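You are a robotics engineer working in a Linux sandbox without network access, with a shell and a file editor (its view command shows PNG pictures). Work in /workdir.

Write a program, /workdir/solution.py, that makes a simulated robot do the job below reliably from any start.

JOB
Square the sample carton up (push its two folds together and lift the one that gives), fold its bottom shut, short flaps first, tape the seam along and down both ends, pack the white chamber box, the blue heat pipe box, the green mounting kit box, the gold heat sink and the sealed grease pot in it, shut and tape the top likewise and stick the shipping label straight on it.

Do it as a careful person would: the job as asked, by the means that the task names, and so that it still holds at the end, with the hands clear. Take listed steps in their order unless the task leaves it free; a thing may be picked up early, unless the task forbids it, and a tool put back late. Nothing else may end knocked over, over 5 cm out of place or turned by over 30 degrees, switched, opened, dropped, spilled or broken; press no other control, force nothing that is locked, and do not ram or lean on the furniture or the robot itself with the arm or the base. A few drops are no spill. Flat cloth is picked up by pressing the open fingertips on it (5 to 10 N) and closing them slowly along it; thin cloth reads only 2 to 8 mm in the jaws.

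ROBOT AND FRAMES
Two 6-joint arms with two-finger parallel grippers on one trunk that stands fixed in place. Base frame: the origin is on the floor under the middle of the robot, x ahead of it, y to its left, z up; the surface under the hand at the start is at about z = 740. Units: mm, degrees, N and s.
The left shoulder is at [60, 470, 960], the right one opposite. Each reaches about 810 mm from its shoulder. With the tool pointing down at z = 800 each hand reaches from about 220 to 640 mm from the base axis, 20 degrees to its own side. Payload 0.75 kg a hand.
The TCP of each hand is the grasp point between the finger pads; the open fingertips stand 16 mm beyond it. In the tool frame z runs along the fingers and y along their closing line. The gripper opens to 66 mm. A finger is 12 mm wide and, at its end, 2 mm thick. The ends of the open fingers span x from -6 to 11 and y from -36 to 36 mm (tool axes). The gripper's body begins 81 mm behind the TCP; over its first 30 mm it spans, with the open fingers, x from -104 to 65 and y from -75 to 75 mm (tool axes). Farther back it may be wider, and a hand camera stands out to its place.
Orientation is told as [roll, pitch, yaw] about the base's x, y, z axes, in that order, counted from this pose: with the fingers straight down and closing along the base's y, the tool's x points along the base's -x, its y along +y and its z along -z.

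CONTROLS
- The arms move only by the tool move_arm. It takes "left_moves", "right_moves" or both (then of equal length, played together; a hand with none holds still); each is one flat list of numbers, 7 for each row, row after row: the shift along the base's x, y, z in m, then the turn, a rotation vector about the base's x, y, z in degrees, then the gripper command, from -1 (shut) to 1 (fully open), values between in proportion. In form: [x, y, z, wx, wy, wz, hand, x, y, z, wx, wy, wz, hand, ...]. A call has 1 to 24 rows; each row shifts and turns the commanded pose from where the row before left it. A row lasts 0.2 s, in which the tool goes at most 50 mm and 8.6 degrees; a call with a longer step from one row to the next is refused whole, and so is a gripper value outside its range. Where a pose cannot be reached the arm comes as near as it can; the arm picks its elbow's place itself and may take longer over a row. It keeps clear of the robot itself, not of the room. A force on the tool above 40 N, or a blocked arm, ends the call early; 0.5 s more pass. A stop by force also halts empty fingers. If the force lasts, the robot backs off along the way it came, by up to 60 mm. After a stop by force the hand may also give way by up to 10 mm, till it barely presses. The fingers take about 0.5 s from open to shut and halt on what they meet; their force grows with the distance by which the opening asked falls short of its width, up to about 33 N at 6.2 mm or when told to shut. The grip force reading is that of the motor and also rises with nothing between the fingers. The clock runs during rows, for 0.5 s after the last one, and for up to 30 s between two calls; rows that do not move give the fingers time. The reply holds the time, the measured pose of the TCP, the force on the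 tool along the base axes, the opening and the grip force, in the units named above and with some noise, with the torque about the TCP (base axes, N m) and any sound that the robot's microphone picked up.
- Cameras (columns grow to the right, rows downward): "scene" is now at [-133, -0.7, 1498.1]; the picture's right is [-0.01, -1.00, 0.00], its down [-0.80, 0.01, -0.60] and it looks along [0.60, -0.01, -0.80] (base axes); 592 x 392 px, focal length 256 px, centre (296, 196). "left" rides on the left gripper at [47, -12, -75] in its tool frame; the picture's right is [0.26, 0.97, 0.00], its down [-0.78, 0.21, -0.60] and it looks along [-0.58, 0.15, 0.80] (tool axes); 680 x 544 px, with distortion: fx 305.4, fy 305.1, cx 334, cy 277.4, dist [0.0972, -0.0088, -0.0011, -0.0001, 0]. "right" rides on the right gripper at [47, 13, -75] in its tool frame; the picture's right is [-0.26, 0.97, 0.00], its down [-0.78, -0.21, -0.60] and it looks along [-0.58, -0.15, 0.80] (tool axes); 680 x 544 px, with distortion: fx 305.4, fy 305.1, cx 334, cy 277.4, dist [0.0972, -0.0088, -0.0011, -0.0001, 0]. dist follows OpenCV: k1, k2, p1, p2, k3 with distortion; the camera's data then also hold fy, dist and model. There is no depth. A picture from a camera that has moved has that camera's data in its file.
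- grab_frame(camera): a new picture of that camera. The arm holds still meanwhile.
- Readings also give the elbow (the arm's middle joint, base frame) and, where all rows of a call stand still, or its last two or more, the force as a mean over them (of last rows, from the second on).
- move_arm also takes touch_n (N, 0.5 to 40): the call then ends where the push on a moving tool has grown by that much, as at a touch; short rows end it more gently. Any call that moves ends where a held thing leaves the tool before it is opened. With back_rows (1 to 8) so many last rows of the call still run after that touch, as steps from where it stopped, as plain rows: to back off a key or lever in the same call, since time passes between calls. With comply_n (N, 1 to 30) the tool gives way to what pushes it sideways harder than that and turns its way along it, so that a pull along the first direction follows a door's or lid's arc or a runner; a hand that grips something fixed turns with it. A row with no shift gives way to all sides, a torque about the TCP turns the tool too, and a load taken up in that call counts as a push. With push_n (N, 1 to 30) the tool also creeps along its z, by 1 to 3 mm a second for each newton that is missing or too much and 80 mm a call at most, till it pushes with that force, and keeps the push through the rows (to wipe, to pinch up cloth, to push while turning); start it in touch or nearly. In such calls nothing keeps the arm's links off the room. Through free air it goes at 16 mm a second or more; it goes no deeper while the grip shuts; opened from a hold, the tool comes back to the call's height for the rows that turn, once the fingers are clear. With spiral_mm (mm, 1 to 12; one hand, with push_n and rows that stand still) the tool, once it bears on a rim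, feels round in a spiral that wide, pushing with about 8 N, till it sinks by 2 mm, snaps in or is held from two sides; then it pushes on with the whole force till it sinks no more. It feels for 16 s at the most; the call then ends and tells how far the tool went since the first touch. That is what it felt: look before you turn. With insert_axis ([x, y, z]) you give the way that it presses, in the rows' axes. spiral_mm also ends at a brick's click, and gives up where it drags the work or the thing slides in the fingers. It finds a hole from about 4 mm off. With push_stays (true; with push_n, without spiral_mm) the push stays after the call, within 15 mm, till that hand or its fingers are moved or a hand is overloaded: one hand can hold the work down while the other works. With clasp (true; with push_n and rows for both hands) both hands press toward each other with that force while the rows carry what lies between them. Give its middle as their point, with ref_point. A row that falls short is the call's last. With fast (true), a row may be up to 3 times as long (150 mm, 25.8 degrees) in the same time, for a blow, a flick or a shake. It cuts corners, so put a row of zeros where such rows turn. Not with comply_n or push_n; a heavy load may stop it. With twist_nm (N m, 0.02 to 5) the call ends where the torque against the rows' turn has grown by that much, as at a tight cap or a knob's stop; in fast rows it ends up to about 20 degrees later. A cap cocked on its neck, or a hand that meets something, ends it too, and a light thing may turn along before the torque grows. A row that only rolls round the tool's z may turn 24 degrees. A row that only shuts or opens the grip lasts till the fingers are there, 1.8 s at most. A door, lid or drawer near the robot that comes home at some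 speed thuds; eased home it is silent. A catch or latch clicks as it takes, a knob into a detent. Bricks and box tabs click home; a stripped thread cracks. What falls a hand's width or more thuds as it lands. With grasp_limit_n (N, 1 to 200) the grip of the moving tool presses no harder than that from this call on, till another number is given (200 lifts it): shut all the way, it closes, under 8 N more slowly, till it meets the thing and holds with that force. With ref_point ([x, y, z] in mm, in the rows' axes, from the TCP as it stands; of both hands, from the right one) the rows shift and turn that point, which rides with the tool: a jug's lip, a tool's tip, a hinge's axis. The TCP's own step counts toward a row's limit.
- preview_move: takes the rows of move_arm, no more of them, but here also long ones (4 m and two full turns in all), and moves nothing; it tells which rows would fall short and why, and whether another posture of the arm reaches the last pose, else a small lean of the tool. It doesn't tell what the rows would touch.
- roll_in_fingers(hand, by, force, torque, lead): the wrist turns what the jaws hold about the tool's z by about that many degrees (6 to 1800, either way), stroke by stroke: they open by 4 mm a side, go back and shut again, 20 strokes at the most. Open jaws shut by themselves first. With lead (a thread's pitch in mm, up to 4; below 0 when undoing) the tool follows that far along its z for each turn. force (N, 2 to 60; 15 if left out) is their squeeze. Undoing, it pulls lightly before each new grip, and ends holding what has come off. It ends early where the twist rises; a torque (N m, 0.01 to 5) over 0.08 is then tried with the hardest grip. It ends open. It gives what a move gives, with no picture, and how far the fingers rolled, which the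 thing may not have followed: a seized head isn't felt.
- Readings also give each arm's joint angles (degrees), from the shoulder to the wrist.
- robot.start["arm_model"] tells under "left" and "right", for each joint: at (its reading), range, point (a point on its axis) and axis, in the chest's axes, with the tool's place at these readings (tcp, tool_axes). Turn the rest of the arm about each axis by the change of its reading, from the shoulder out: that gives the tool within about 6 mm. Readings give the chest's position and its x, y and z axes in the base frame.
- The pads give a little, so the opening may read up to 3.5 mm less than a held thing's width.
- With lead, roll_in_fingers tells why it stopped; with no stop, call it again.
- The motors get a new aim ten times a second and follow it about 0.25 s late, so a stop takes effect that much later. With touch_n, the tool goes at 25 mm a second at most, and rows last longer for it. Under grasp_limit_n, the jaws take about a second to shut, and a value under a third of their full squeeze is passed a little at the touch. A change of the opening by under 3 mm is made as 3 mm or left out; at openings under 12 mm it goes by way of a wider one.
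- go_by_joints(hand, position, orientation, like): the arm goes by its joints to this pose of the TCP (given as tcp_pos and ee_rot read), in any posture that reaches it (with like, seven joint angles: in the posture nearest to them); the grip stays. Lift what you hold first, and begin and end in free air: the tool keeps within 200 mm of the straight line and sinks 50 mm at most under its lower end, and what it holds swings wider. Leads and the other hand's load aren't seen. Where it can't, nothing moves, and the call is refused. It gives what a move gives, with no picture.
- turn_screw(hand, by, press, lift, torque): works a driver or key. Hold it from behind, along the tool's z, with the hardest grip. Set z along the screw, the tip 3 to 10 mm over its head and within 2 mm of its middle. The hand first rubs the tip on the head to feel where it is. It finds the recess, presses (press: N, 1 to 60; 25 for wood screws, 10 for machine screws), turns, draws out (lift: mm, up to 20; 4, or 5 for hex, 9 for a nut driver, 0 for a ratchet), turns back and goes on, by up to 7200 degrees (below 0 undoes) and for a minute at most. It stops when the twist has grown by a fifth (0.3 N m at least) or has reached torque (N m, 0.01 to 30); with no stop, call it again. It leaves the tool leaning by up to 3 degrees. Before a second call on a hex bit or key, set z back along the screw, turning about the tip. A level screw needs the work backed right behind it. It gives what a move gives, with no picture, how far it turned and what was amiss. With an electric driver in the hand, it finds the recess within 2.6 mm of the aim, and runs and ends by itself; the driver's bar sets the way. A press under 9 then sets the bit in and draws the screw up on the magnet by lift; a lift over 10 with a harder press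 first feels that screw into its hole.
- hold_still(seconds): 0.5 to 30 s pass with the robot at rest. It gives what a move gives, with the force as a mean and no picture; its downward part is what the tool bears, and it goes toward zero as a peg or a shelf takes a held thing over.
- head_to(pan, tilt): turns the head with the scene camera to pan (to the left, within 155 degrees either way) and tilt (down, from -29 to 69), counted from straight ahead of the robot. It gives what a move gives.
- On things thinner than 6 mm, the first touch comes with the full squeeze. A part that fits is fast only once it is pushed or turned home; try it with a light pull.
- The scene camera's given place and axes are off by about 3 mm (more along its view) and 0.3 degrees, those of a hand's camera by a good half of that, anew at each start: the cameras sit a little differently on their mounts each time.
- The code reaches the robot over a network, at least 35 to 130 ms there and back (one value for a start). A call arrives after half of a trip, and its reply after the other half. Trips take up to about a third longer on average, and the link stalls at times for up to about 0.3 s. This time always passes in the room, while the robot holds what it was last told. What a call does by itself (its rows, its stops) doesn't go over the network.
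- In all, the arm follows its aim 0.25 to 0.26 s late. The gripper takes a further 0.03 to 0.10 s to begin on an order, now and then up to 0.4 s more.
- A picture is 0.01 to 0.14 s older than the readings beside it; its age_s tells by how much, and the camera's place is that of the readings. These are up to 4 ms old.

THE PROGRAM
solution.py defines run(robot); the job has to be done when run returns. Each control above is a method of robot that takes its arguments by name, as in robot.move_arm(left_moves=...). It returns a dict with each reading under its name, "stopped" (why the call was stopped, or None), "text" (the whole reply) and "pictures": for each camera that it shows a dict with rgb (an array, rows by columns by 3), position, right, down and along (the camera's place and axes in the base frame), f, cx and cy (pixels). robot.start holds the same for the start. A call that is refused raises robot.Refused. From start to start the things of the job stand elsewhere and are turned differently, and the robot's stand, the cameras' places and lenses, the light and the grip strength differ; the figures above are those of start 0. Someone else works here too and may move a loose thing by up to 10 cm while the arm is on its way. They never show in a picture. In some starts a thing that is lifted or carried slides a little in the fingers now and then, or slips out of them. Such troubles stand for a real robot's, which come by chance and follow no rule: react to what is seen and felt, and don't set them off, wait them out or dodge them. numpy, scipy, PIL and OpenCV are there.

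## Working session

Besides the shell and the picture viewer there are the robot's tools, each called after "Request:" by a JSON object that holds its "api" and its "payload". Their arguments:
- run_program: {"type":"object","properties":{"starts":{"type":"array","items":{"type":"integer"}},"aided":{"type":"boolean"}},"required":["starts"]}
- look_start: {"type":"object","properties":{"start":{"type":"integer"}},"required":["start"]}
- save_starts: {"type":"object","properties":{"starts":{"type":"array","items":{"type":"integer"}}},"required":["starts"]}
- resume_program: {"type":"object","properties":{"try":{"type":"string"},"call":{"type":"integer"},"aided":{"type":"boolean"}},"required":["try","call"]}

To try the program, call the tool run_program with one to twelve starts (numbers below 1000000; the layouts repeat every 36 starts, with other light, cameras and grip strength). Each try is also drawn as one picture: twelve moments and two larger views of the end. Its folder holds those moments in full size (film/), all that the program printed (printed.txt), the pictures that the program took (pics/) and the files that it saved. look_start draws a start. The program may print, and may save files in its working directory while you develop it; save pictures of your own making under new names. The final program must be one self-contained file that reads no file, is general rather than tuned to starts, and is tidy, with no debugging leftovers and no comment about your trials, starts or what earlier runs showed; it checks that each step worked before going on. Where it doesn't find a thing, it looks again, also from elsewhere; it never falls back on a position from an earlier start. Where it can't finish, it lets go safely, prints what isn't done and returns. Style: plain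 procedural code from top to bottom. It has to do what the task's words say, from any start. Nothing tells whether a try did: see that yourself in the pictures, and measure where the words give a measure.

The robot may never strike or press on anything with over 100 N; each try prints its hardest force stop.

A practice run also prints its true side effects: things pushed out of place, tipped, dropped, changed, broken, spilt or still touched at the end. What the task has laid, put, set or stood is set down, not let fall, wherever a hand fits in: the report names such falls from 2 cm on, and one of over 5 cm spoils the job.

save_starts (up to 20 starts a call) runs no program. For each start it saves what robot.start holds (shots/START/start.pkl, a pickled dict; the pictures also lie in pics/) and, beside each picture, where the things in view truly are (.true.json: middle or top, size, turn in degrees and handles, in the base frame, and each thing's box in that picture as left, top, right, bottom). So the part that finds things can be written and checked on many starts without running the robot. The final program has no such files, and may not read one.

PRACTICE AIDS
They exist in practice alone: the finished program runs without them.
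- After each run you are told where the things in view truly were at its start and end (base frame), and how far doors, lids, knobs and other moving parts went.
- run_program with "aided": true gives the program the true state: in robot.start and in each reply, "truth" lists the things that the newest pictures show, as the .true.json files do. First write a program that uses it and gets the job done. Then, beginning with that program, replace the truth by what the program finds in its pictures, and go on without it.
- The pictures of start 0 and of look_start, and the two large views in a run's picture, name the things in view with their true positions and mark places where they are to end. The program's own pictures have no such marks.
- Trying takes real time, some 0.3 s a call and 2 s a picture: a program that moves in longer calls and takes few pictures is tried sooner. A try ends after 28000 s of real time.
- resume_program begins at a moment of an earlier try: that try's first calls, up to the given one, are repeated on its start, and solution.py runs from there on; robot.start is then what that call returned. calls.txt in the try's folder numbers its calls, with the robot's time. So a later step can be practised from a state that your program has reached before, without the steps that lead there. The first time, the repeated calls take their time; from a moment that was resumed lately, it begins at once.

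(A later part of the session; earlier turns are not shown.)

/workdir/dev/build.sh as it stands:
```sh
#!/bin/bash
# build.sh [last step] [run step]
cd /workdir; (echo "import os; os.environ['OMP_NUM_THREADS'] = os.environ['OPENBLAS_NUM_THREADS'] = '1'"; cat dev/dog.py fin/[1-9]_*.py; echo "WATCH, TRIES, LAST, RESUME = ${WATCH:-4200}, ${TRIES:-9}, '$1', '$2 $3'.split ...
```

```bash
cd /workdir && cat dev/wrap.py dev/sum.sh dev/dog.py; cat fin/9_*.py
```

```text
# ---- development wrapper ----
import pickle, time, glob
cv2.setNumThreads(1)
CALLS = []; LOG = open('log.txt', 'w'); T = {}; SEEN = {}; D = {'call0': 0}
FULL = {'white': 'white chamber box', 'blue': 'blue heat pipe box', 'green': 'green mounting kit box', 'gold': 'gold heat sink', 'pot': 'sealed grease pot', 'label': 'shipping label', 'gun': 'red tape gun', 'stuck label': 'shipping label'}
def fmt(v):
    if isinstance(v, (np.ndarray, list, tuple)): return '[' + ' '.join(fmt(x) for x in v) + ']'
    if isinstance(v, (float, np.floating)): return f'{v:.2f}'.rstrip('0').rstrip('.') if abs(v) < 3 else f'{v:.0f}'
    return str(v)
def log(*a): print(len(CALLS) + D['call0'], *[fmt(v) for v in a], file=LOG, flush=True)
def ints(v): return np.round(v).astype(int)
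def caller(): return '<'.join([f.name for f in traceback.extract_stack() if f.name not in ('call', 'caller', 'send', 'play', 'track', 'go', 'succeeds', 'run', '<module>', 'run_all', 'step', 'spied', '<lambda>')][:-4:-1])
class Spy:
    def __init__(s, robot): s.r = robot; s.start = robot.start; s.Refused = robot.Refused
    def __getattr__(s, name):
        def call(**kw):
            try: r = getattr(s.r, name)(**kw)
            except s.Refused as e: log('REFUSED', name, str(e)[:200], caller()); raise
            for t in r.get('truth', []):
                n = t['name']; old = T.get(n)
                if old and n in FULL.values() and n != FULL['gun'] and n != FULL['label'] and not any(len(S['held'][h]) or S['jaw'][h] < 5 for h in HANDS) and np.linalg.norm(A(*old['centre']) - t['centre']) > 12 and SEEN[n] == len(CALLS) - 1: log('JUMPED', n, old['centre'], t['centre'], caller())
                T[n] = t; SEEN[n] = len(CALLS)
            CALLS.append((name, kw, {k: v for k, v in r.items() if k not in ('pictures',)}, pickle.loads(pickle.dumps({k: S.get(k) for k in ('aim', 'goal', 'offset', 'fix', 'gun held', 'carton')})), caller()))
            if r['stopped']: log('STOP', r['stopped'][:75], caller())
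            extra = [l for l in r['text'].splitlines() if not any(l.startswith(k) for k in ('time_s', 'left_', 'right_', 'chest', 'head pan', 'left joints', 'right joints', 'taken', 'stops so far'))]
            if extra and not r['stopped'] and not all(set(l.replace(',', '').split()) <= {'heard:', 'rip'} for l in extra): log('TEXT', ' | '.join(extra)[:160], caller())
            return r
        return call
def live(n): return T[n] if SEEN.get(n) == len(CALLS) - 1 else None
def spy(name, after):
    f = globals()[name]
    def spied(*a, **k):
        r = f(*a, **k)
        try: after(r, *a, **k)
        except Exception as e: log('spy failed', name, repr(e))
        return r
    globals()[name] = spied
def flaps(end): return [T.get(f'sample carton {w} {end} flap', {}).get('now') for w in ('front', 'back', 'left', 'right')]
def carton_error():
    c = live('sample carton'); p, R, angle = S['carton']
    if not c: return ''
    return fmt(ints(p + R @ carton_boards(angle)[0][0] - c['centre'] if R[2, 2] < 0.5 else min((p + s * R[:, 1] * WIDE / 2 - c['centre'] for s in (-1, 1)), key=np.linalg.norm))) + f" {wrap(yaw_of(R) - c['yaw'], 180):.0f}"
def after_locate(r, cams, name, hide, near=None, *a):
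    t = T.get(FULL[name]); period = 360 if name in ('gun', 'label') else 180
    if near is not None or r[1] > 0.5: log('see' if near is not None else 'seek', name, len(cams), ints(r[0]), r[1], *(['err', ints([*(r[0][:2] - t['centre'][:2]), wrap(r[0][2] - t['yaw'], period)])] if t else []))
spy('locate', after_locate)
spy('find_carton', lambda r, *a: r[1] > 0.55 or log('fit', ints(r[0]), r[1]) if not D.update(share=r[1]) else 0)
spy('see_carton', lambda r, *a, **k: log('carton', ints([*S['carton'][0][:2], yaw_of(S['carton'][1]), S['carton'][2]]), ints(r), D['share'], 'err', carton_error(), flaps('top' if S['carton'][0][2] < 800 and S['carton'][1][2, 2] > 0.5 else 'bottom') if T else ''))
spy('calibrate', lambda r, *a: log('cal', S['offset']['left'].round(1), S['offset']['right'].round(1), 'err', carton_error()))
spy('find_held_gun', lambda r, *a: log('held', r[0].round(1), r[1], width('right'), gun_error(r[0])))
def gun_error(x):
    g = live(FULL['gun'])
    if not g: return ''
    p, R = fk('right', joints('right')); d = p + R @ gun_in_tool(x)[0] - g['centre']
    return 'err(e a z) ' + fmt(ints(S['carton'][1].T @ d))
spy('tape_shows', lambda r, *a: D.setdefault('tape', []).append(int(100 * r)))
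spy('tape_gaps', lambda r, *a: log('tape', D.pop('tape'), r))
def after_put(r, name, h, turn, lean, target, carton=None):
    t = T.get(FULL[name]); log('put', name, h, lean, ints(target[0]), *(['err', ints(t['centre'] - target[0]), ints(wrap(t['yaw'] - yaw_of(target[1]), 180)), t['tilt']] if t and live(FULL[name]) else []))
spy('move_good', after_put)
spy('touch', lambda r, **k: log('touch', [round(float(v), 1) for v in r.values()]))
spy('lay_tape', lambda r: log('laid', ''.join(s[0] for s in S['sounds']), width('right')) or S['sounds'].__delitem__(slice(0, -1)))
spy('land', lambda r, *a: log('land', r, [lag(h)[2] for h in a[1:]], [S['reply'][h + '_force'][2] for h in a[1:]]))
spy('strayed', lambda r, *a: r and log('STRAYED', sorted(S['doubted'])))
spy('draw_nearer', lambda r, name: log('drew', name, T.get(FULL[name], {}).get('centre')))
spy('label_plan', lambda r: log('label plan', ints(r[0][0]), ints(yaw_of(r[0][1])), ints(r[3]), ints(r[4])))
def checkpoint(name):
    n = len(CALLS) + D['call0']; pickle.dump(({k: v for k, v in S.items() if k != 'robot'}, n, T), open(f'ck_{name}.pkl', 'wb')); pickle.dump(CALLS, open('calls.pkl', 'wb'))
    log('==', name, float(S['reply']['time_s']), f'cpu {time.process_time():.0f}')
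def succeeds(step, tries):
    checkpoint(step.__name__)
    for _ in range(min(tries, TRIES)):
        try:
            step(); return True
        except (Trouble, S['robot'].Refused) as trouble: log('TROUBLE', trouble, '@', '<'.join(f.name for f in traceback.extract_tb(trouble.__traceback__)[::-1] if f.name not in ('need', 'spied', 'succeeds')))
        try: let_go()
        except (Trouble, S['robot'].Refused) as trouble: log('LETGO', trouble)
    return False
def run(robot):
    watchdog(WATCH); robot = Spy(robot); first = 0
    try:
        if RESUME:
            state, D['call0'], truth = pickle.load(open(f'/workdir/runs/{RESUME[0]}/ck_{RESUME[1]}.pkl', 'rb')); S.update({'doubted': set()}); S.update(state, robot=robot); T.update(truth); SEEN.update({n: -9 for n in T}); first = [s[0].__name__ for s in STEPS].index(RESUME[1])
        else: begin(robot)
        for step, tries, _ in STEPS[first:]:
            if not succeeds(step, tries): return log('GAVE UP')
            if step.__name__ == LAST: return checkpoint('last')
        park(*HANDS); log('DONE', float(S['reply']['time_s']), f'cpu {time.process_time():.0f}')
    except Exception: log('CRASH', traceback.format_exc()[-900:])
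    finally: pickle.dump(CALLS, open('calls.pkl', 'wb'))
#!/bin/bash
# sum.sh RUN [pattern] : short summary per start
cd /workdir/runs; for d in $(ls -d $1_start* | sort -t t -k3 -n); do echo "#$d $(grep -E ' == ' $d/log.txt | tail -1 | cut -d' ' -f1,3,4)"; grep -E "${2:-TROUBLE|LETGO|CRASH|REFUSED|JUMPED|DONE|GAVE|spy failed|Error}" $d/log.txt | sed 's/ (the readings are fro.*@/ @/; s/the force on the tool passed its limit at/force/; s/stopped in //' | cut -c1-${W:-150} | head -${N:-7}; done
import threading, os, sys, traceback
def watchdog(seconds):
    main = threading.main_thread().ident
    def bark():
        print('WATCHDOG'); traceback.print_stack(sys._current_frames()[main], file=sys.stdout); sys.stdout.flush(); os._exit(3)
    t = threading.Timer(seconds, bark); t.daemon = True; t.start()
def begin(robot):
    S.update(robot=robot, reply=robot.start, things={'leaflet': []}, places={}, packed=[], unsure=set(), doubted=set(), aloft=False, pan=0, sounds=[])
    S.update({key: {} for key in ('aim', 'goal', 'way', 'trim', 'load', 'held')}); S['gun held'] = S['way back'] = None
    S.update(offset={h: np.zeros(6) for h in HANDS}, fix={name: np.zeros(6) for name in HANDS + ('scene',)}, jaw={h: 66.0 for h in HANDS})
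    for h in HANDS: carry(h); take_stock(h)
    S['reply'] = robot.head_to(pan=0, tilt=52)
def let_go():
    """Sets down whatever the hands still hold, opens them and draws them clear."""
    if S['gun held'] is not None and width('right') > 15:
        for h in ('right', 'left'): draw_back(h, 40 * UP)
        park('left'); put_gun()
    if S['way back'] and width(S['way back'][0]) > 15:
        h, way = S['way back']; draw_back(h, 60 * UP); travel(**{h: (solve(h, way[0]), 0)}); set_down(h, way, 66)
    if S['aloft']: land(min(goal(h)[0][2] for h in HANDS) - TABLE - 60, *HANDS)
    S['aloft'] = False; S['gun held'] = S['way back'] = None
    for h in HANDS:
        carry(h); jaws(**{h: min(66, max(S['jaw'][h], width(h) + 14))})
    for h in HANDS: draw_back(h, 15 * UP - 45 * goal(h)[1][:, 2])
    park(*HANDS)
def draw_back(h, by):
    if np.abs(S['goal'][h] - PARKED[h]).max() > 4 and ik(h, shifted(goal(h), by), np.sign(S['goal'][h][4])) is not None: go(step=12, **{h: shifted(goal(h), by)})
STEPS = ((survey, 3, 'finding the things'), (clear_table, 6, 'clearing the table'), (square_up, 6, 'squaring the carton up'), (stand_up, 2, 'standing it bottom upward'), (fold_short, 2, 'folding the short bottom flaps'), (steer, 3, 'turning it for the tape'), (fold_long, 2, 'folding the long bottom flaps'), (tape_bottom, 3, 'taping the bottom'), (turn_over, 2, 'turning the carton over'), (fold_out, 2, 'opening its top'), (pack, 8, 'packing the goods'), (shut_top, 2, 'shutting the top'), (tape_top, 3, 'taping the top'), (stick_label, 2, 'sticking the label on'))
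def succeeds(step, tries):
    """Does a step; after a failure it lets go and begins it anew."""
    for _ in range(tries):
        try:
            step(); return True
        except (Trouble, S['robot'].Refused) as trouble: print(f'{step.__name__}: {trouble}')
        try: let_go()
        except (Trouble, S['robot'].Refused) as trouble: print(f'letting go: {trouble}')
    return False
def run(robot):
    begin(robot)
    for n, (step, tries, _) in enumerate(STEPS):
        if not succeeds(step, tries):
            print('Not done: ' + '; '.join(words for _, _, words in STEPS[n:]) + '.'); return
    park(*HANDS); print('The carton is packed, taped and labelled.')
```

```bash
cd /workdir && cp -r fin fin_bak3 && TRIES=4 WATCH=3300 dev/build.sh
```

```text
(no output)
```

Request:
{"api": "run_program", "payload": {"starts": [1,8,12,13,27,31,11,16,18,19,21,23], "aided": true}}

```text
start 1: the program ran to its end; ended at 821 s after 455 calls; force stops 0; side effects: none; picture: runs/038_start1/film.png
truly, at the start (base frame, mm): sample carton middle [287.0, 6.0, 742.0], turned -90.0 degrees; white chamber box middle [241.0, 279.0, 754.0], turned -63.0 degrees; sample carton inside top [243.0, 6.0, 828.0], turned -90.0 degrees; blue heat pipe box middle [404.0, 230.0, 753.0], turned -85.0 degrees; green mounting kit box middle [534.0, -57.0, 755.0], turned -15.0 degrees; gold heat sink middle [331.0, 183.0, 755.0], turned -87.0 degrees; sealed grease pot middle [481.0, 207.0, 757.0], turned -32.0 degrees; shipping label middle [689.0, -315.0, 815.0], turned -78.0 degrees; sample carton back top flap middle [381.0, -164.0, 752.0], turned to 0.0 degrees (shut 90.0, open 0.0); sample carton front top flap middle [381.0, 6.0, 742.0], turned to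 0.0 degrees (shut 90.0, open 0.0); sample carton back wall middle [287.0, -163.0, 752.0], turned to 178.0 degrees (shut 90.0, open 0.0); sample carton left top flap middle [377.0, 41.0, 749.0], turned to 0.0 degrees (shut 90.0, open 0.0); sample carton left wall middle [287.0, 42.0, 749.0], turned to 2.0 degrees (shut 90.0, open 0.0); sample carton back bottom flap middle [193.0, -163.0, 752.0], turned to 0.0 degrees (shut 90.0, open 0.0); sample carton left bottom flap middle [197.0, 42.0, 749.0], turned to 0.0 degrees (shut 90.0, open 0.0); red tape gun middle [369.0, -431.0, 769.0], turned 10.0 degrees
truly, at the end (base frame, mm): sample carton middle [327.0, -135.0, 876.0], turned -23.0 degrees; white chamber box middle [331.0, 472.0, 754.0], turned 1.0 degrees; sample carton inside top [360.0, -55.0, 921.0], turned -23.0 degrees; blue heat pipe box middle [357.0, 374.0, 753.0], turned 1.0 degrees; green mounting kit box middle [569.0, -203.0, 755.0], turned 1.0 degrees; gold heat sink middle [434.0, 275.0, 755.0], turned 1.0 degrees; sealed grease pot middle [432.0, 472.0, 757.0], turned -159.0 degrees; shipping label middle [689.0, -315.0, 815.0], turned -78.0 degrees; red tape gun middle [373.0, -426.0, 769.0], turned 12.0 degrees; sample carton front bottom flap middle [344.0, -95.0, 928.0], turned to 89.2 degrees (shut 90.0, open 0.0); sample carton right bottom flap middle [432.0, -86.0, 923.0], turned to 90.0 degrees (shut 90.0, open 0.0); sample carton right wall middle [472.0, -102.0, 876.0], turned to 90.3 degrees (shut 90.0, open 0.0); sample carton front top flap middle [327.0, -135.0, 783.0], turned to 0.8 degrees (shut 90.0, open 0.0); sample carton left bottom flap middle [287.0, -24.0, 923.0], turned to 90.0 degrees (shut 90.0, open 0.0); sample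 carton back bottom flap middle [376.0, -14.0, 927.0], turned to 90.3 degrees (shut 90.0, open 0.0); sample carton back wall middle [393.0, 26.0, 876.0], turned to 89.7 degrees (shut 90.0, open 0.0)
truly, parts that move: sample carton back top flap turns from 90 (shut) to 0 (open) degrees: 0 at the start, -3.5 to 0.7 on the way, -0.4 at the end; sample carton front top flap turns from 90 (shut) to 0 (open) degrees: 0 at the start, -0.1 to 3.4 on the way, 0.8 at the end; sample carton back wall turns from 90 (shut) to 0 (open) degrees: 178 at the start, 45 to 178 on the way, 89.7 at the end; sample carton left top flap turns from 90 (shut) to 0 (open) degrees: 0 at the start, 0 to 0 on the way, 0 at the end; sample carton left wall turns from 90 (shut) to 0 (open) degrees: 2 at the start, 2 to 135 on the way, 90.3 at the end; sample carton back bottom flap turns from 90 (shut) to 0 (open) degrees: 0 at the start, 0 to 90.3 on the way, 90.3 at the end; sample carton left bottom flap turns from 90 (shut) to 0 (open) degrees: 0 at the start, 0 to 146.9 on the way, 90 at the end; sample carton front bottom flap turns from 90 (shut) to 0 (open) degrees: 0 at the start, 0 to 90.3 on the way, 89.2 at the end

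start 8: the program ran to its end; ended at 833 s after 453 calls; force stops 2, the hardest at 42 N; side effects: none; picture: runs/038_start8/film.png
truly, at the start (base frame, mm): white chamber box middle [329.0, 368.0, 754.0], turned 151.0 degrees; sample carton inside top [300.0, 12.0, 828.0], turned -75.0 degrees; blue heat pipe box middle [574.0, 148.0, 753.0], turned 68.0 degrees; green mounting kit box middle [487.0, 307.0, 755.0], turned -82.0 degrees; gold heat sink middle [347.0, 254.0, 755.0], turned -98.0 degrees; sealed grease pot middle [421.0, 259.0, 757.0], turned -7.0 degrees; shipping label middle [633.0, -328.0, 815.0], turned -55.0 degrees; sample carton back wall middle [386.0, -141.0, 752.0], turned to 178.0 degrees (shut 90.0, open 0.0); sample carton back bottom flap middle [295.0, -164.0, 752.0], turned to 0.0 degrees (shut 90.0, open 0.0); sample carton back top flap middle [477.0, -117.0, 752.0], turned to 0.0 degrees (shut 90.0, open 0.0); sample carton front bottom flap middle [252.0, 0.0, 742.0], turned to 0.0 degrees (shut 90.0, open 0.0); sample carton left wall middle [334.0, 58.0, 749.0], turned to 2.0 degrees (shut 90.0, open 0.0); sample carton left bottom flap middle [247.0, 35.0, 749.0], turned to 0.0 degrees (shut 90.0, open 0.0); sample carton front top flap middle [434.0, 47.0, 742.0], turned to 0.0 degrees (shut 90.0, open 0.0); sample carton left top flap middle [421.0, 80.0, 749.0], turned to 0.0 degrees (shut 90.0, open 0.0); red tape gun middle [369.0, -381.0, 769.0], turned 10.0 degrees
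truly, at the end (base frame, mm): sample carton middle [319.0, -138.0, 876.0], turned -23.0 degrees; white chamber box middle [327.0, 473.0, 754.0], turned -179.0 degrees; sample carton inside top [352.0, -58.0, 921.0], turned -23.0 degrees; blue heat pipe box middle [461.0, 449.0, 753.0], turned 60.0 degrees; green mounting kit box middle [487.0, 307.0, 755.0], turned -82.0 degrees; gold heat sink middle [330.0, 372.0, 755.0], turned 1.0 degrees; sealed grease pot middle [422.0, 267.0, 757.0], turned -5.0 degrees; shipping label middle [633.0, -328.0, 815.0], turned -55.0 degrees; red tape gun middle [381.0, -378.0, 769.0], turned 11.0 degrees; sample carton front bottom flap middle [335.0, -98.0, 928.0], turned to 89.2 degrees (shut 90.0, open 0.0); sample carton right bottom flap middle [426.0, -89.0, 923.0], turned to 90.0 degrees (shut 90.0, open 0.0); sample carton right wall middle [466.0, -106.0, 876.0], turned to 89.2 degrees (shut 90.0, open 0.0); sample carton front top flap middle [319.0, -138.0, 783.0], turned to 1.0 degrees (shut 90.0, open 0.0); sample carton left bottom flap middle [281.0, -29.0, 923.0], turned to 90.0 degrees (shut 90.0, open 0.0); sample carton back bottom flap middle [371.0, -19.0, 927.0], turned to 90.3 degrees (shut 90.0, open 0.0); sample carton right top flap middle [466.0, -106.0, 787.0], turned to 0.0 degrees (shut 90.0, open 0.0)
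truly, parts that move: sample carton back wall turns from 90 (shut) to 0 (open) degrees: 178 at the start, 45 to 178 on the way, 90.8 at the end; sample carton back bottom flap turns from 90 (shut) to 0 (open) degrees: 0 at the start, -1.5 to 90.3 on the way, 90.3 at the end; sample carton back top flap turns from 90 (shut) to 0 (open) degrees: 0 at the start, -3.5 to 0.6 on the way, -0.8 at the end; sample carton front bottom flap turns from 90 (shut) to 0 (open) degrees: 0 at the start, -1.5 to 90.3 on the way, 89.2 at the end; sample carton left wall turns from 90 (shut) to 0 (open) degrees: 2 at the start, 2 to 135 on the way, 89.2 at the end; sample carton left bottom flap turns from 90 (shut) to 0 (open) degrees: 0 at the start, 0 to 148.2 on the way, 90 at the end; sample carton front top flap turns from 90 (shut) to 0 (open) degrees: 0 at the start, 0 to 4 on the way, 1 at the end; sample carton left top flap turns from 90 (shut) to 0 (open) degrees: 0 at the start, 0 to 0.1 on the way, 0.1 at the end

start 12: the program ran to its end; ended at 991 s after 515 calls; force stops 0; side effects: none; picture: runs/038_start12/film.png
truly, at the start (base frame, mm): sample carton middle [405.0, -95.0, 742.0], turned -90.0 degrees; white chamber box middle [307.0, 148.0, 754.0], turned -104.0 degrees; sample carton inside top [360.0, -95.0, 828.0], turned -90.0 degrees; blue heat pipe box middle [346.0, 300.0, 753.0], turned -56.0 degrees; green mounting kit box middle [633.0, -178.0, 755.0], turned -169.0 degrees; gold heat sink middle [600.0, -34.0, 755.0], turned -32.0 degrees; sealed grease pot middle [645.0, 92.0, 757.0], turned -96.0 degrees; shipping label middle [620.0, -445.0, 815.0], turned -90.0 degrees; sample carton back wall middle [405.0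, -265.0, 752.0], turned to 178.0 degrees (shut 90.0, open 0.0); sample carton back bottom flap middle [311.0, -265.0, 752.0], turned to 0.0 degrees (shut 90.0, open 0.0); sample carton back top flap middle [499.0, -265.0, 752.0], turned to 0.0 degrees (shut 90.0, open 0.0); sample carton left bottom flap middle [315.0, -60.0, 749.0], turned to 0.0 degrees (shut 90.0, open 0.0); sample carton left wall middle [405.0, -60.0, 749.0], turned to 2.0 degrees (shut 90.0, open 0.0); sample carton front bottom flap middle [311.0, -95.0, 742.0], turned to 0.0 degrees (shut 90.0, open 0.0); sample carton front top flap middle [499.0, -95.0, 742.0], turned to 0.0 degrees (shut 90.0, open 0.0); sample carton left top flap middle [495.0, -60.0, 749.0], turned to 0.0 degrees (shut 90.0, open 0.0)
truly, at the end (base frame, mm): sample carton middle [303.0, -65.0, 792.0], turned 158.0 degrees; shipping label middle [320.0, -27.0, 845.0], turned 67.0 degrees; red tape gun middle [416.0, -524.0, 769.0], turned 8.0 degrees; sample carton back top flap middle [350.0, 56.0, 843.0], turned to 90.0 degrees (shut 90.0, open 0.0); sample carton back wall middle [366.0, 96.0, 792.0], turned to 90.2 degrees (shut 90.0, open 0.0); sample carton right top flap middle [261.0, 45.0, 839.0], turned to 89.8 degrees (shut 90.0, open 0.0); sample carton front top flap middle [319.0, -25.0, 843.0], turned to 90.1 degrees (shut 90.0, open 0.0); sample carton right wall middle [221.0, 60.0, 792.0], turned to 89.8 degrees (shut 90.0, open 0.0); sample carton left top flap middle [408.0, -14.0, 839.0], turned to 89.8 degrees (shut 90.0, open 0.0); label feeder middle [646.0, -445.0, 777.0], turned -90.0 degrees
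truly, parts that move: sample carton back wall turns from 90 (shut) to 0 (open) degrees: 178 at the start, 45 to 178 on the way, 90.2 at the end; sample carton back bottom flap turns from 90 (shut) to 0 (open) degrees: 0 at the start, 0 to 90.3 on the way, 90 at the end; sample carton back top flap turns from 90 (shut) to 0 (open) degrees: 0 at the start, -82.8 to 90.3 on the way, 90 at the end; sample carton left bottom flap turns from 90 (shut) to 0 (open) degrees: 0 at the start, 0 to 146.6 on the way, 89.7 at the end; sample carton left wall turns from 90 (shut) to 0 (open) degrees: 2 at the start, 2 to 135 on the way, 89.8 at the end; sample carton front bottom flap turns from 90 (shut) to 0 (open) degrees: 0 at the start, 0 to 90.3 on the way, 90 at the end; sample carton front top flap turns from 90 (shut) to 0 (open) degrees: 0 at the start, -87.4 to 90.3 on the way, 90.1 at the end; sample carton left top flap turns from 90 (shut) to 0 (open) degrees: 0 at the start, 0 to 113.7 on the way, 89.8 at the end

start 13: the program ran to its end; ended at 301 s after 163 calls; force stops 0; side effects: sample carton is still touched; picture: runs/038_start13/film.png
truly, at the start (base frame, mm): white chamber box middle [225.0, 400.0, 754.0], turned 96.0 degrees; sample carton inside top [287.0, 63.0, 828.0], turned -89.0 degrees; blue heat pipe box middle [465.0, 500.0, 753.0], turned -79.0 degrees; green mounting kit box middle [555.0, 153.0, 755.0], turned 170.0 degrees; gold heat sink middle [601.0, 249.0, 755.0], turned -105.0 degrees; sealed grease pot middle [406.0, 262.0, 757.0], turned -85.0 degrees; shipping label middle [602.0, -248.0, 815.0], turned -111.0 degrees; sample carton back wall middle [335.0, -106.0, 752.0], turned to 178.0 degrees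 (shut 90.0, open 0.0); sample carton back top flap middle [429.0, -104.0, 752.0], turned to 0.0 degrees (shut 90.0, open 0.0); sample carton back bottom flap middle [242.0, -108.0, 752.0], turned to 0.0 degrees (shut 90.0, open 0.0); sample carton left wall middle [331.0, 99.0, 749.0], turned to 2.0 degrees (shut 90.0, open 0.0); sample carton front top flap middle [426.0, 66.0, 742.0], turned to 0.0 degrees (shut 90.0, open 0.0); sample carton left top flap middle [421.0, 101.0, 749.0], turned to 0.0 degrees (shut 90.0, open 0.0); sample carton front bottom flap middle [238.0, 62.0, 742.0], turned to 0.0 degrees (shut 90.0, open 0.0); sample carton left bottom flap middle [241.0, 97.0, 749.0], turned to 0.0 degrees (shut 90.0, open 0.0); red tape gun middle [369.0, -331.0, 769.0], turned 10.0 degrees
truly, at the end (base frame, mm): sample carton middle [244.0, -181.0, 876.0], turned -55.0 degrees; white chamber box middle [225.0, 400.0, 754.0], turned 96.0 degrees; blue heat pipe box middle [465.0, 500.0, 753.0], turned -79.0 degrees; green mounting kit box middle [555.0, 153.0, 755.0], turned 170.0 degrees; gold heat sink middle [601.0, 249.0, 755.0], turned -105.0 degrees; sealed grease pot middle [329.0, 468.0, 757.0], turned -159.0 degrees; shipping label middle [602.0, -248.0, 815.0], turned -111.0 degrees; sample carton right bottom flap middle [359.0, -196.0, 923.0], turned to 90.2 degrees (shut 90.0, open 0.0); sample carton front bottom flap middle [267.0, -165.0, 960.0], turned to 40.1 degrees (shut 90.0, open 0.0); sample carton right wall middle [384.0, -231.0, 876.0], turned to 90.4 degrees (shut 90.0, open 0.0); red tape gun middle [369.0, -331.0, 769.0], turned 10.0 degrees; sample carton back bottom flap middle [383.0, -83.0, 970.0], turned to 4.0 degrees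 (shut 90.0, open 0.0); sample carton right top flap middle [384.0, -231.0, 787.0], turned to 0.0 degrees (shut 90.0, open 0.0); sample carton left bottom flap middle [270.0, -66.0, 926.0], turned to 85.9 degrees (shut 90.0, open 0.0); sample carton front top flap middle [244.0, -181.0, 783.0], turned to 0.5 degrees (shut 90.0, open 0.0); sample carton back wall middle [386.0, -81.0, 876.0], turned to 89.6 degrees (shut 90.0, open 0.0)
truly, parts that move: sample carton back wall turns from 90 (shut) to 0 (open) degrees: 178 at the start, 45 to 178 on the way, 89.6 at the end; sample carton back top flap turns from 90 (shut) to 0 (open) degrees: 0 at the start, -1.4 to 3.7 on the way, 1 at the end; sample carton back bottom flap turns from 90 (shut) to 0 (open) degrees: 0 at the start, -1.5 to 4.4 on the way, 4 at the end; sample carton left wall turns from 90 (shut) to 0 (open) degrees: 2 at the start, 2 to 135 on the way, 90.4 at the end; sample carton front top flap turns from 90 (shut) to 0 (open) degrees: 0 at the start, 0 to 2.5 on the way, 0.5 at the end; sample carton left top flap turns from 90 (shut) to 0 (open) degrees: 0 at the start, 0 to 0 on the way, 0 at the end; sample carton front bottom flap turns from 90 (shut) to 0 (open) degrees: 0 at the start, -1.5 to 69.8 on the way, 40.1 at the end; sample carton left bottom flap turns from 90 (shut) to 0 (open) degrees: 0 at the start, 0 to 139.7 on the way, 85.9 at the end

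start 27: the program ran to its end; ended at 906 s after 441 calls; force stops 0; side effects: none; picture: runs/038_start27/film.png
truly, at the start (base frame, mm): sample carton middle [390.0, -65.0, 742.0], turned -114.0 degrees; white chamber box middle [345.0, 155.0, 754.0], turned 120.0 degrees; sample carton inside top [349.0, -47.0, 828.0], turned -114.0 degrees; blue heat pipe box middle [412.0, 353.0, 753.0], turned 157.0 degrees; green mounting kit box middle [580.0, 65.0, 755.0], turned 152.0 degrees; gold heat sink middle [554.0, 280.0, 755.0], turned -153.0 degrees; sealed grease pot middle [266.0, 295.0, 757.0], turned 32.0 degrees; shipping label middle [626.0, -420.0, 815.0], turned -63.0 degrees; sample carton left wall middle [404.0, -33.0, 749.0], turned to 2.0 degrees (shut 90.0, open 0.0); sample carton back wall middle [321.0, -221.0, 752.0], turned to 178.0 degrees (shut 90.0, open 0.0); sample carton front bottom flap middle [304.0, -27.0, 742.0], turned to 0.0 degrees (shut 90.0, open 0.0); sample carton left bottom flap middle [322.0, 3.0, 749.0], turned to 0.0 degrees (shut 90.0, open 0.0); sample carton back bottom flap middle [236.0, -183.0, 752.0], turned to 0.0 degrees (shut 90.0, open 0.0); sample carton front top flap middle [476.0, -103.0, 742.0], turned to 0.0 degrees (shut 90.0, open 0.0); sample carton left top flap middle [487.0, -69.0, 749.0], turned to 0.0 degrees (shut 90.0, open 0.0); sample carton back top flap middle [407.0, -259.0, 752.0], turned to 0.0 degrees (shut 90.0, open 0.0)
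truly, at the end (base frame, mm): sample carton middle [304.0, -66.0, 792.0], turned 161.0 degrees; shipping label middle [322.0, -27.0, 845.0], turned 71.0 degrees; red tape gun middle [370.0, -480.0, 769.0], turned 11.0 degrees; sample carton back top flap middle [346.0, 57.0, 843.0], turned to 90.0 degrees (shut 90.0, open 0.0); sample carton back wall middle [360.0, 98.0, 792.0], turned to 90.0 degrees (shut 90.0, open 0.0); sample carton right top flap middle [257.0, 41.0, 839.0], turned to 89.9 degrees (shut 90.0, open 0.0); sample carton front top flap middle [317.0, -26.0, 843.0], turned to 90.1 degrees (shut 90.0, open 0.0); sample carton right wall middle [216.0, 55.0, 792.0], turned to 90.0 degrees (shut 90.0, open 0.0); sample carton left top flap middle [406.0, -9.0, 839.0], turned to 89.9 degrees (shut 90.0, open 0.0); label feeder middle [649.0, -408.0, 777.0], turned -63.0 degrees
truly, parts that move: sample carton left wall turns from 90 (shut) to 0 (open) degrees: 2 at the start, 2 to 135 on the way, 90 at the end; sample carton back wall turns from 90 (shut) to 0 (open) degrees: 178 at the start, 45 to 178 on the way, 90 at the end; sample carton front bottom flap turns from 90 (shut) to 0 (open) degrees: 0 at the start, 0 to 90.3 on the way, 89.9 at the end; sample carton left bottom flap turns from 90 (shut) to 0 (open) degrees: 0 at the start, 0 to 146.8 on the way, 89.8 at the end; sample carton back bottom flap turns from 90 (shut) to 0 (open) degrees: 0 at the start, 0 to 90.3 on the way, 89.9 at the end; sample carton front top flap turns from 90 (shut) to 0 (open) degrees: 0 at the start, -79.9 to 90.2 on the way, 90.1 at the end; sample carton left top flap turns from 90 (shut) to 0 (open) degrees: 0 at the start, 0 to 110.8 on the way, 89.9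 at the end; sample carton back top flap turns from 90 (shut) to 0 (open) degrees: 0 at the start, -78.3 to 90.3 on the way, 90 at the end

start 31: the program ran to its end; ended at 697 s after 376 calls; force stops 0; side effects: none; picture: runs/038_start31/film.png
truly, at the start (base frame, mm): sample carton middle [426.0, -18.0, 742.0], turned -71.0 degrees; white chamber box middle [301.0, 366.0, 754.0], turned -18.0 degrees; sample carton inside top [384.0, -33.0, 828.0], turned -71.0 degrees; blue heat pipe box middle [416.0, 228.0, 753.0], turned -119.0 degrees; green mounting kit box middle [645.0, 105.0, 755.0], turned 88.0 degrees; gold heat sink middle [286.0, 244.0, 755.0], turned 153.0 degrees; sealed grease pot middle [453.0, 395.0, 757.0], turned 91.0 degrees; shipping label middle [701.0, -358.0, 815.0], turned -53.0 degrees; sample carton front bottom flap middle [338.0, -49.0, 742.0], turned to 0.0 degrees (shut 90.0, open 0.0); sample carton left bottom flap middle [330.0, -14.0, 749.0], turned to 0.0 degrees (shut 90.0, open 0.0); sample carton back bottom flap middle [393.0, -210.0, 752.0], turned to 0.0 degrees (shut 90.0, open 0.0); sample carton left wall middle [415.0, 15.0, 749.0], turned to 2.0 degrees (shut 90.0, open 0.0); sample carton back wall middle [482.0, -179.0, 752.0], turned to 178.0 degrees (shut 90.0, open 0.0); sample carton left top flap middle [500.0, 44.0, 749.0], turned to 0.0 degrees (shut 90.0, open 0.0); sample carton front top flap middle [515.0, 12.0, 742.0], turned to 0.0 degrees (shut 90.0, open 0.0); sample carton back top flap middle [570.0, -149.0, 752.0], turned to 0.0 degrees (shut 90.0, open 0.0)
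truly, at the end (base frame, mm): sample carton middle [311.0, -137.0, 876.0], turned -23.0 degrees; white chamber box middle [301.0, 366.0, 754.0], turned -18.0 degrees; sample carton inside top [345.0, -57.0, 921.0], turned -23.0 degrees; blue heat pipe box middle [475.0, 474.0, 753.0], turned 0.0 degrees; green mounting kit box middle [645.0, 105.0, 755.0], turned 88.0 degrees; gold heat sink middle [329.0, 472.0, 755.0], turned 179.0 degrees; sealed grease pot middle [453.0, 395.0, 757.0], turned 91.0 degrees; shipping label middle [701.0, -358.0, 815.0], turned -53.0 degrees; sample carton front bottom flap middle [328.0, -97.0, 928.0], turned to 89.2 degrees (shut 90.0, open 0.0); red tape gun middle [423.0, -427.0, 769.0], turned 12.0 degrees; sample carton right bottom flap middle [420.0, -88.0, 923.0], turned to 90.0 degrees (shut 90.0, open 0.0); sample carton right wall middle [459.0, -106.0, 876.0], turned to 88.6 degrees (shut 90.0, open 0.0); sample carton front top flap middle [311.0, -137.0, 783.0], turned to 0.7 degrees (shut 90.0, open 0.0); sample carton left bottom flap middle [274.0, -28.0, 923.0], turned to 90.0 degrees (shut 90.0, open 0.0); sample carton back bottom flap middle [366.0, -19.0, 927.0], turned to 90.3 degrees (shut 90.0, open 0.0); sample carton right top flap middle [459.0, -106.0, 787.0], turned to -0.0 degrees (shut 90.0, open 0.0)
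truly, parts that move: sample carton front bottom flap turns from 90 (shut) to 0 (open) degrees: 0 at the start, 0 to 90.3 on the way, 89.2 at the end; sample carton left bottom flap turns from 90 (shut) to 0 (open) degrees: 0 at the start, 0 to 148.9 on the way, 90 at the end; sample carton back bottom flap turns from 90 (shut) to 0 (open) degrees: 0 at the start, 0 to 90.3 on the way, 90.3 at the end; sample carton left wall turns from 90 (shut) to 0 (open) degrees: 2 at the start, 2 to 135 on the way, 88.6 at the end; sample carton back wall turns from 90 (shut) to 0 (open) degrees: 178 at the start, 45 to 178 on the way, 91.4 at the end; sample carton left top flap turns from 90 (shut) to 0 (open) degrees: 0 at the start, 0 to 0 on the way, 0 at the end; sample carton front top flap turns from 90 (shut) to 0 (open) degrees: 0 at the start, 0 to 3.6 on the way, 0.7 at the end; sample carton back top flap turns from 90 (shut) to 0 (open) degrees: 0 at the start, -3.5 to 0.8 on the way, -0.7 at the end

start 11: the program ran to its end; ended at 1431 s after 755 calls; force stops 0; side effects: none; picture: runs/038_start11/film.png
truly, at the start (base frame, mm): sample carton middle [405.0, -95.0, 742.0], turned -90.0 degrees; white chamber box middle [278.0, 142.0, 754.0], turned 88.0 degrees; sample carton inside top [360.0, -95.0, 828.0], turned -90.0 degrees; blue heat pipe box middle [403.0, 287.0, 753.0], turned -45.0 degrees; green mounting kit box middle [631.0, -126.0, 755.0], turned 21.0 degrees; gold heat sink middle [541.0, 229.0, 755.0], turned 146.0 degrees; sealed grease pot middle [575.0, 110.0, 757.0], turned -119.0 degrees; shipping label middle [620.0, -445.0, 815.0], turned -90.0 degrees; sample carton left bottom flap middle [315.0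, -60.0, 749.0], turned to 0.0 degrees (shut 90.0, open 0.0); sample carton left wall middle [405.0, -60.0, 749.0], turned to 2.0 degrees (shut 90.0, open 0.0); sample carton front bottom flap middle [311.0, -95.0, 742.0], turned to 0.0 degrees (shut 90.0, open 0.0); sample carton left top flap middle [495.0, -60.0, 749.0], turned to 0.0 degrees (shut 90.0, open 0.0); sample carton back bottom flap middle [311.0, -265.0, 752.0], turned to 0.0 degrees (shut 90.0, open 0.0); sample carton front top flap middle [499.0, -95.0, 742.0], turned to 0.0 degrees (shut 90.0, open 0.0); sample carton back wall middle [405.0, -265.0, 752.0], turned to 178.0 degrees (shut 90.0, open 0.0); sample carton back top flap middle [499.0, -265.0, 752.0], turned to 0.0 degrees (shut 90.0, open 0.0)
truly, at the end (base frame, mm): sample carton middle [319.0, -69.0, 792.0], turned 160.0 degrees; shipping label middle [340.0, -29.0, 845.0], turned 72.0 degrees; red tape gun middle [425.0, -529.0, 769.0], turned 12.0 degrees; sample carton back top flap middle [364.0, 54.0, 843.0], turned to 90.0 degrees (shut 90.0, open 0.0); sample carton back wall middle [378.0, 94.0, 792.0], turned to 89.6 degrees (shut 90.0, open 0.0); sample carton right top flap middle [274.0, 39.0, 839.0], turned to 89.7 degrees (shut 90.0, open 0.0); sample carton front top flap middle [333.0, -28.0, 843.0], turned to 89.8 degrees (shut 90.0, open 0.0); sample carton right wall middle [234.0, 54.0, 792.0], turned to 90.4 degrees (shut 90.0, open 0.0); sample carton left top flap middle [423.0, -13.0, 839.0], turned to 89.7 degrees (shut 90.0, open 0.0); label feeder middle [646.0, -445.0, 777.0], turned -90.0 degrees
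truly, parts that move: sample carton left bottom flap turns from 90 (shut) to 0 (open) degrees: 0 at the start, 0 to 145.9 on the way, 89.7 at the end; sample carton left wall turns from 90 (shut) to 0 (open) degrees: 2 at the start, 2 to 135 on the way, 90.4 at the end; sample carton front bottom flap turns from 90 (shut) to 0 (open) degrees: 0 at the start, 0 to 90.3 on the way, 89.7 at the end; sample carton left top flap turns from 90 (shut) to 0 (open) degrees: 0 at the start, 0 to 113.8 on the way, 89.7 at the end; sample carton back bottom flap turns from 90 (shut) to 0 (open) degrees: 0 at the start, 0 to 90.3 on the way, 89.7 at the end; sample carton front top flap turns from 90 (shut) to 0 (open) degrees: 0 at the start, -88.7 to 90.8 on the way, 89.8 at the end; sample carton back wall turns from 90 (shut) to 0 (open) degrees: 178 at the start, 45 to 178 on the way, 89.6 at the end; sample carton back top flap turns from 90 (shut) to 0 (open) degrees: 0 at the start, -78.6 to 90.3 on the way, 90 at the end

start 16: the program ran to its end; ended at 1016 s after 539 calls; force stops 1, the hardest at 40 N; side effects: none; picture: runs/038_start16/film.png
truly, at the start (base frame, mm): sample carton middle [383.0, -13.0, 742.0], turned -101.0 degrees; white chamber box middle [272.0, 233.0, 754.0], turned -57.0 degrees; sample carton inside top [339.0, -5.0, 828.0], turned -101.0 degrees; blue heat pipe box middle [431.0, 250.0, 753.0], turned 4.0 degrees; green mounting kit box middle [518.0, 164.0, 755.0], turned 94.0 degrees; gold heat sink middle [542.0, -59.0, 755.0], turned 85.0 degrees; sealed grease pot middle [424.0, 176.0, 757.0], turned 12.0 degrees; shipping label middle [573.0, -338.0, 815.0], turned -88.0 degrees; sample carton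 back wall middle [352.0, -180.0, 752.0], turned to 178.0 degrees (shut 90.0, open 0.0); sample carton back bottom flap middle [259.0, -163.0, 752.0], turned to 0.0 degrees (shut 90.0, open 0.0); sample carton back top flap middle [444.0, -197.0, 752.0], turned to 0.0 degrees (shut 90.0, open 0.0); sample carton front bottom flap middle [290.0, 4.0, 742.0], turned to 0.0 degrees (shut 90.0, open 0.0); sample carton left wall middle [389.0, 22.0, 749.0], turned to 2.0 degrees (shut 90.0, open 0.0); sample carton left bottom flap middle [301.0, 38.0, 749.0], turned to 0.0 degrees (shut 90.0, open 0.0); sample carton front top flap middle [475.0, -30.0, 742.0], turned to 0.0 degrees (shut 90.0, open 0.0); sample carton left top flap middle [477.0, 5.0, 749.0], turned to 0.0 degrees (shut 90.0, open 0.0)
truly, at the end (base frame, mm): sample carton middle [325.0, -72.0, 792.0], turned 161.0 degrees; shipping label middle [340.0, -30.0, 848.0], turned 71.0 degrees; red tape gun middle [383.0, -473.0, 769.0], turned 14.0 degrees; label feeder middle [599.0, -337.0, 777.0], turned -88.0 degrees; sample carton back top flap middle [361.0, 53.0, 845.0], turned to 87.4 degrees (shut 90.0, open 0.0); sample carton front top flap middle [339.0, -32.0, 845.0], turned to 87.2 degrees (shut 90.0, open 0.0); sample carton back wall middle [375.0, 94.0, 792.0], turned to 92.2 degrees (shut 90.0, open 0.0); sample carton right top flap middle [276.0, 38.0, 839.0], turned to 89.7 degrees (shut 90.0, open 0.0); sample carton left top flap middle [424.0, -16.0, 839.0], turned to 89.7 degrees (shut 90.0, open 0.0); sample carton right wall middle [234.0, 50.0, 792.0], turned to 87.8 degrees (shut 90.0, open 0.0)
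truly, parts that move: sample carton back wall turns from 90 (shut) to 0 (open) degrees: 178 at the start, 45 to 178 on the way, 92.2 at the end; sample carton back bottom flap turns from 90 (shut) to 0 (open) degrees: 0 at the start, -0.3 to 90.3 on the way, 90 at the end; sample carton back top flap turns from 90 (shut) to 0 (open) degrees: 0 at the start, -81 to 90.3 on the way, 87.4 at the end; sample carton front bottom flap turns from 90 (shut) to 0 (open) degrees: 0 at the start, 0 to 90.3 on the way, 90 at the end; sample carton left wall turns from 90 (shut) to 0 (open) degrees: 2 at the start, 2 to 135 on the way, 87.8 at the end; sample carton left bottom flap turns from 90 (shut) to 0 (open) degrees: 0 at the start, 0 to 149.8 on the way, 89.7 at the end; sample carton front top flap turns from 90 (shut) to 0 (open) degrees: 0 at the start, -82 to 89.3 on the way, 87.2 at the end; sample carton left top flap turns from 90 (shut) to 0 (open) degrees: 0 at the start, 0 to 110.2 on the way, 89.7 at the end

start 18: the program ran to its end; ended at 1258 s after 652 calls; force stops 0; side effects: none; picture: runs/038_start18/film.png
truly, at the start (base frame, mm): white chamber box middle [286.0, 310.0, 754.0], turned -58.0 degrees; sample carton inside top [270.0, -32.0, 828.0], turned -90.0 degrees; blue heat pipe box middle [464.0, 235.0, 753.0], turned -93.0 degrees; green mounting kit box middle [568.0, 138.0, 755.0], turned -145.0 degrees; gold heat sink middle [577.0, 270.0, 755.0], turned -114.0 degrees; sealed grease pot middle [338.0, 193.0, 757.0], turned -176.0 degrees; shipping label middle [675.0, -297.0, 815.0], turned -76.0 degrees; sample carton back wall middle [315.0, -201.0, 752.0], turned to 178.0 degrees (shut 90.0, open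 0.0); sample carton back top flap middle [409.0, -201.0, 752.0], turned to 0.0 degrees (shut 90.0, open 0.0); sample carton left wall middle [314.0, 4.0, 749.0], turned to 2.0 degrees (shut 90.0, open 0.0); sample carton front top flap middle [408.0, -31.0, 742.0], turned to 0.0 degrees (shut 90.0, open 0.0); sample carton left top flap middle [404.0, 4.0, 749.0], turned to 0.0 degrees (shut 90.0, open 0.0); sample carton back bottom flap middle [221.0, -202.0, 752.0], turned to 0.0 degrees (shut 90.0, open 0.0); sample carton front bottom flap middle [221.0, -32.0, 742.0], turned to 0.0 degrees (shut 90.0, open 0.0); sample carton left bottom flap middle [224.0, 3.0, 749.0], turned to 0.0 degrees (shut 90.0, open 0.0); red tape gun middle [369.0, -431.0, 769.0], turned 10.0 degrees
truly, at the end (base frame, mm): sample carton middle [310.0, -80.0, 792.0], turned 160.0 degrees; shipping label middle [323.0, -43.0, 845.0], turned 68.0 degrees; red tape gun middle [377.0, -422.0, 769.0], turned 13.0 degrees; sample carton front top flap middle [325.0, -40.0, 843.0], turned to 89.8 degrees (shut 90.0, open 0.0); sample carton back top flap middle [350.0, 44.0, 843.0], turned to 90.0 degrees (shut 90.0, open 0.0); sample carton back wall middle [364.0, 85.0, 792.0], turned to 91.7 degrees (shut 90.0, open 0.0); sample carton right top flap middle [264.0, 30.0, 839.0], turned to 89.7 degrees (shut 90.0, open 0.0); sample carton left top flap middle [411.0, -25.0, 839.0], turned to 89.7 degrees (shut 90.0, open 0.0); sample carton right wall middle [223.0, 43.0, 792.0], turned to 88.3 degrees (shut 90.0, open 0.0); sample carton left wall middle [452.0, -39.0, 792.0], turned to 88.3 degrees (shut 90.0, open 0.0)
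truly, parts that move: sample carton back wall turns from 90 (shut) to 0 (open) degrees: 178 at the start, 45 to 178 on the way, 91.7 at the end; sample carton back top flap turns from 90 (shut) to 0 (open) degrees: 0 at the start, -84.2 to 90.3 on the way, 90 at the end; sample carton left wall turns from 90 (shut) to 0 (open) degrees: 2 at the start, 2 to 135 on the way, 88.3 at the end; sample carton front top flap turns from 90 (shut) to 0 (open) degrees: 0 at the start, -85.1 to 90.1 on the way, 89.8 at the end; sample carton left top flap turns from 90 (shut) to 0 (open) degrees: 0 at the start, -0.1 to 109.9 on the way, 89.7 at the end; sample carton back bottom flap turns from 90 (shut) to 0 (open) degrees: 0 at the start, 0 to 90.3 on the way, 90 at the end; sample carton front bottom flap turns from 90 (shut) to 0 (open) degrees: 0 at the start, 0 to 90.3 on the way, 89.9 at the end; sample carton left bottom flap turns from 90 (shut) to 0 (open) degrees: 0 at the start, 0 to 151.8 on the way, 89.7 at the end

start 19: the program ran to its end; ended at 754 s after 418 calls; force stops 0; side effects: none; picture: runs/038_start19/film.png
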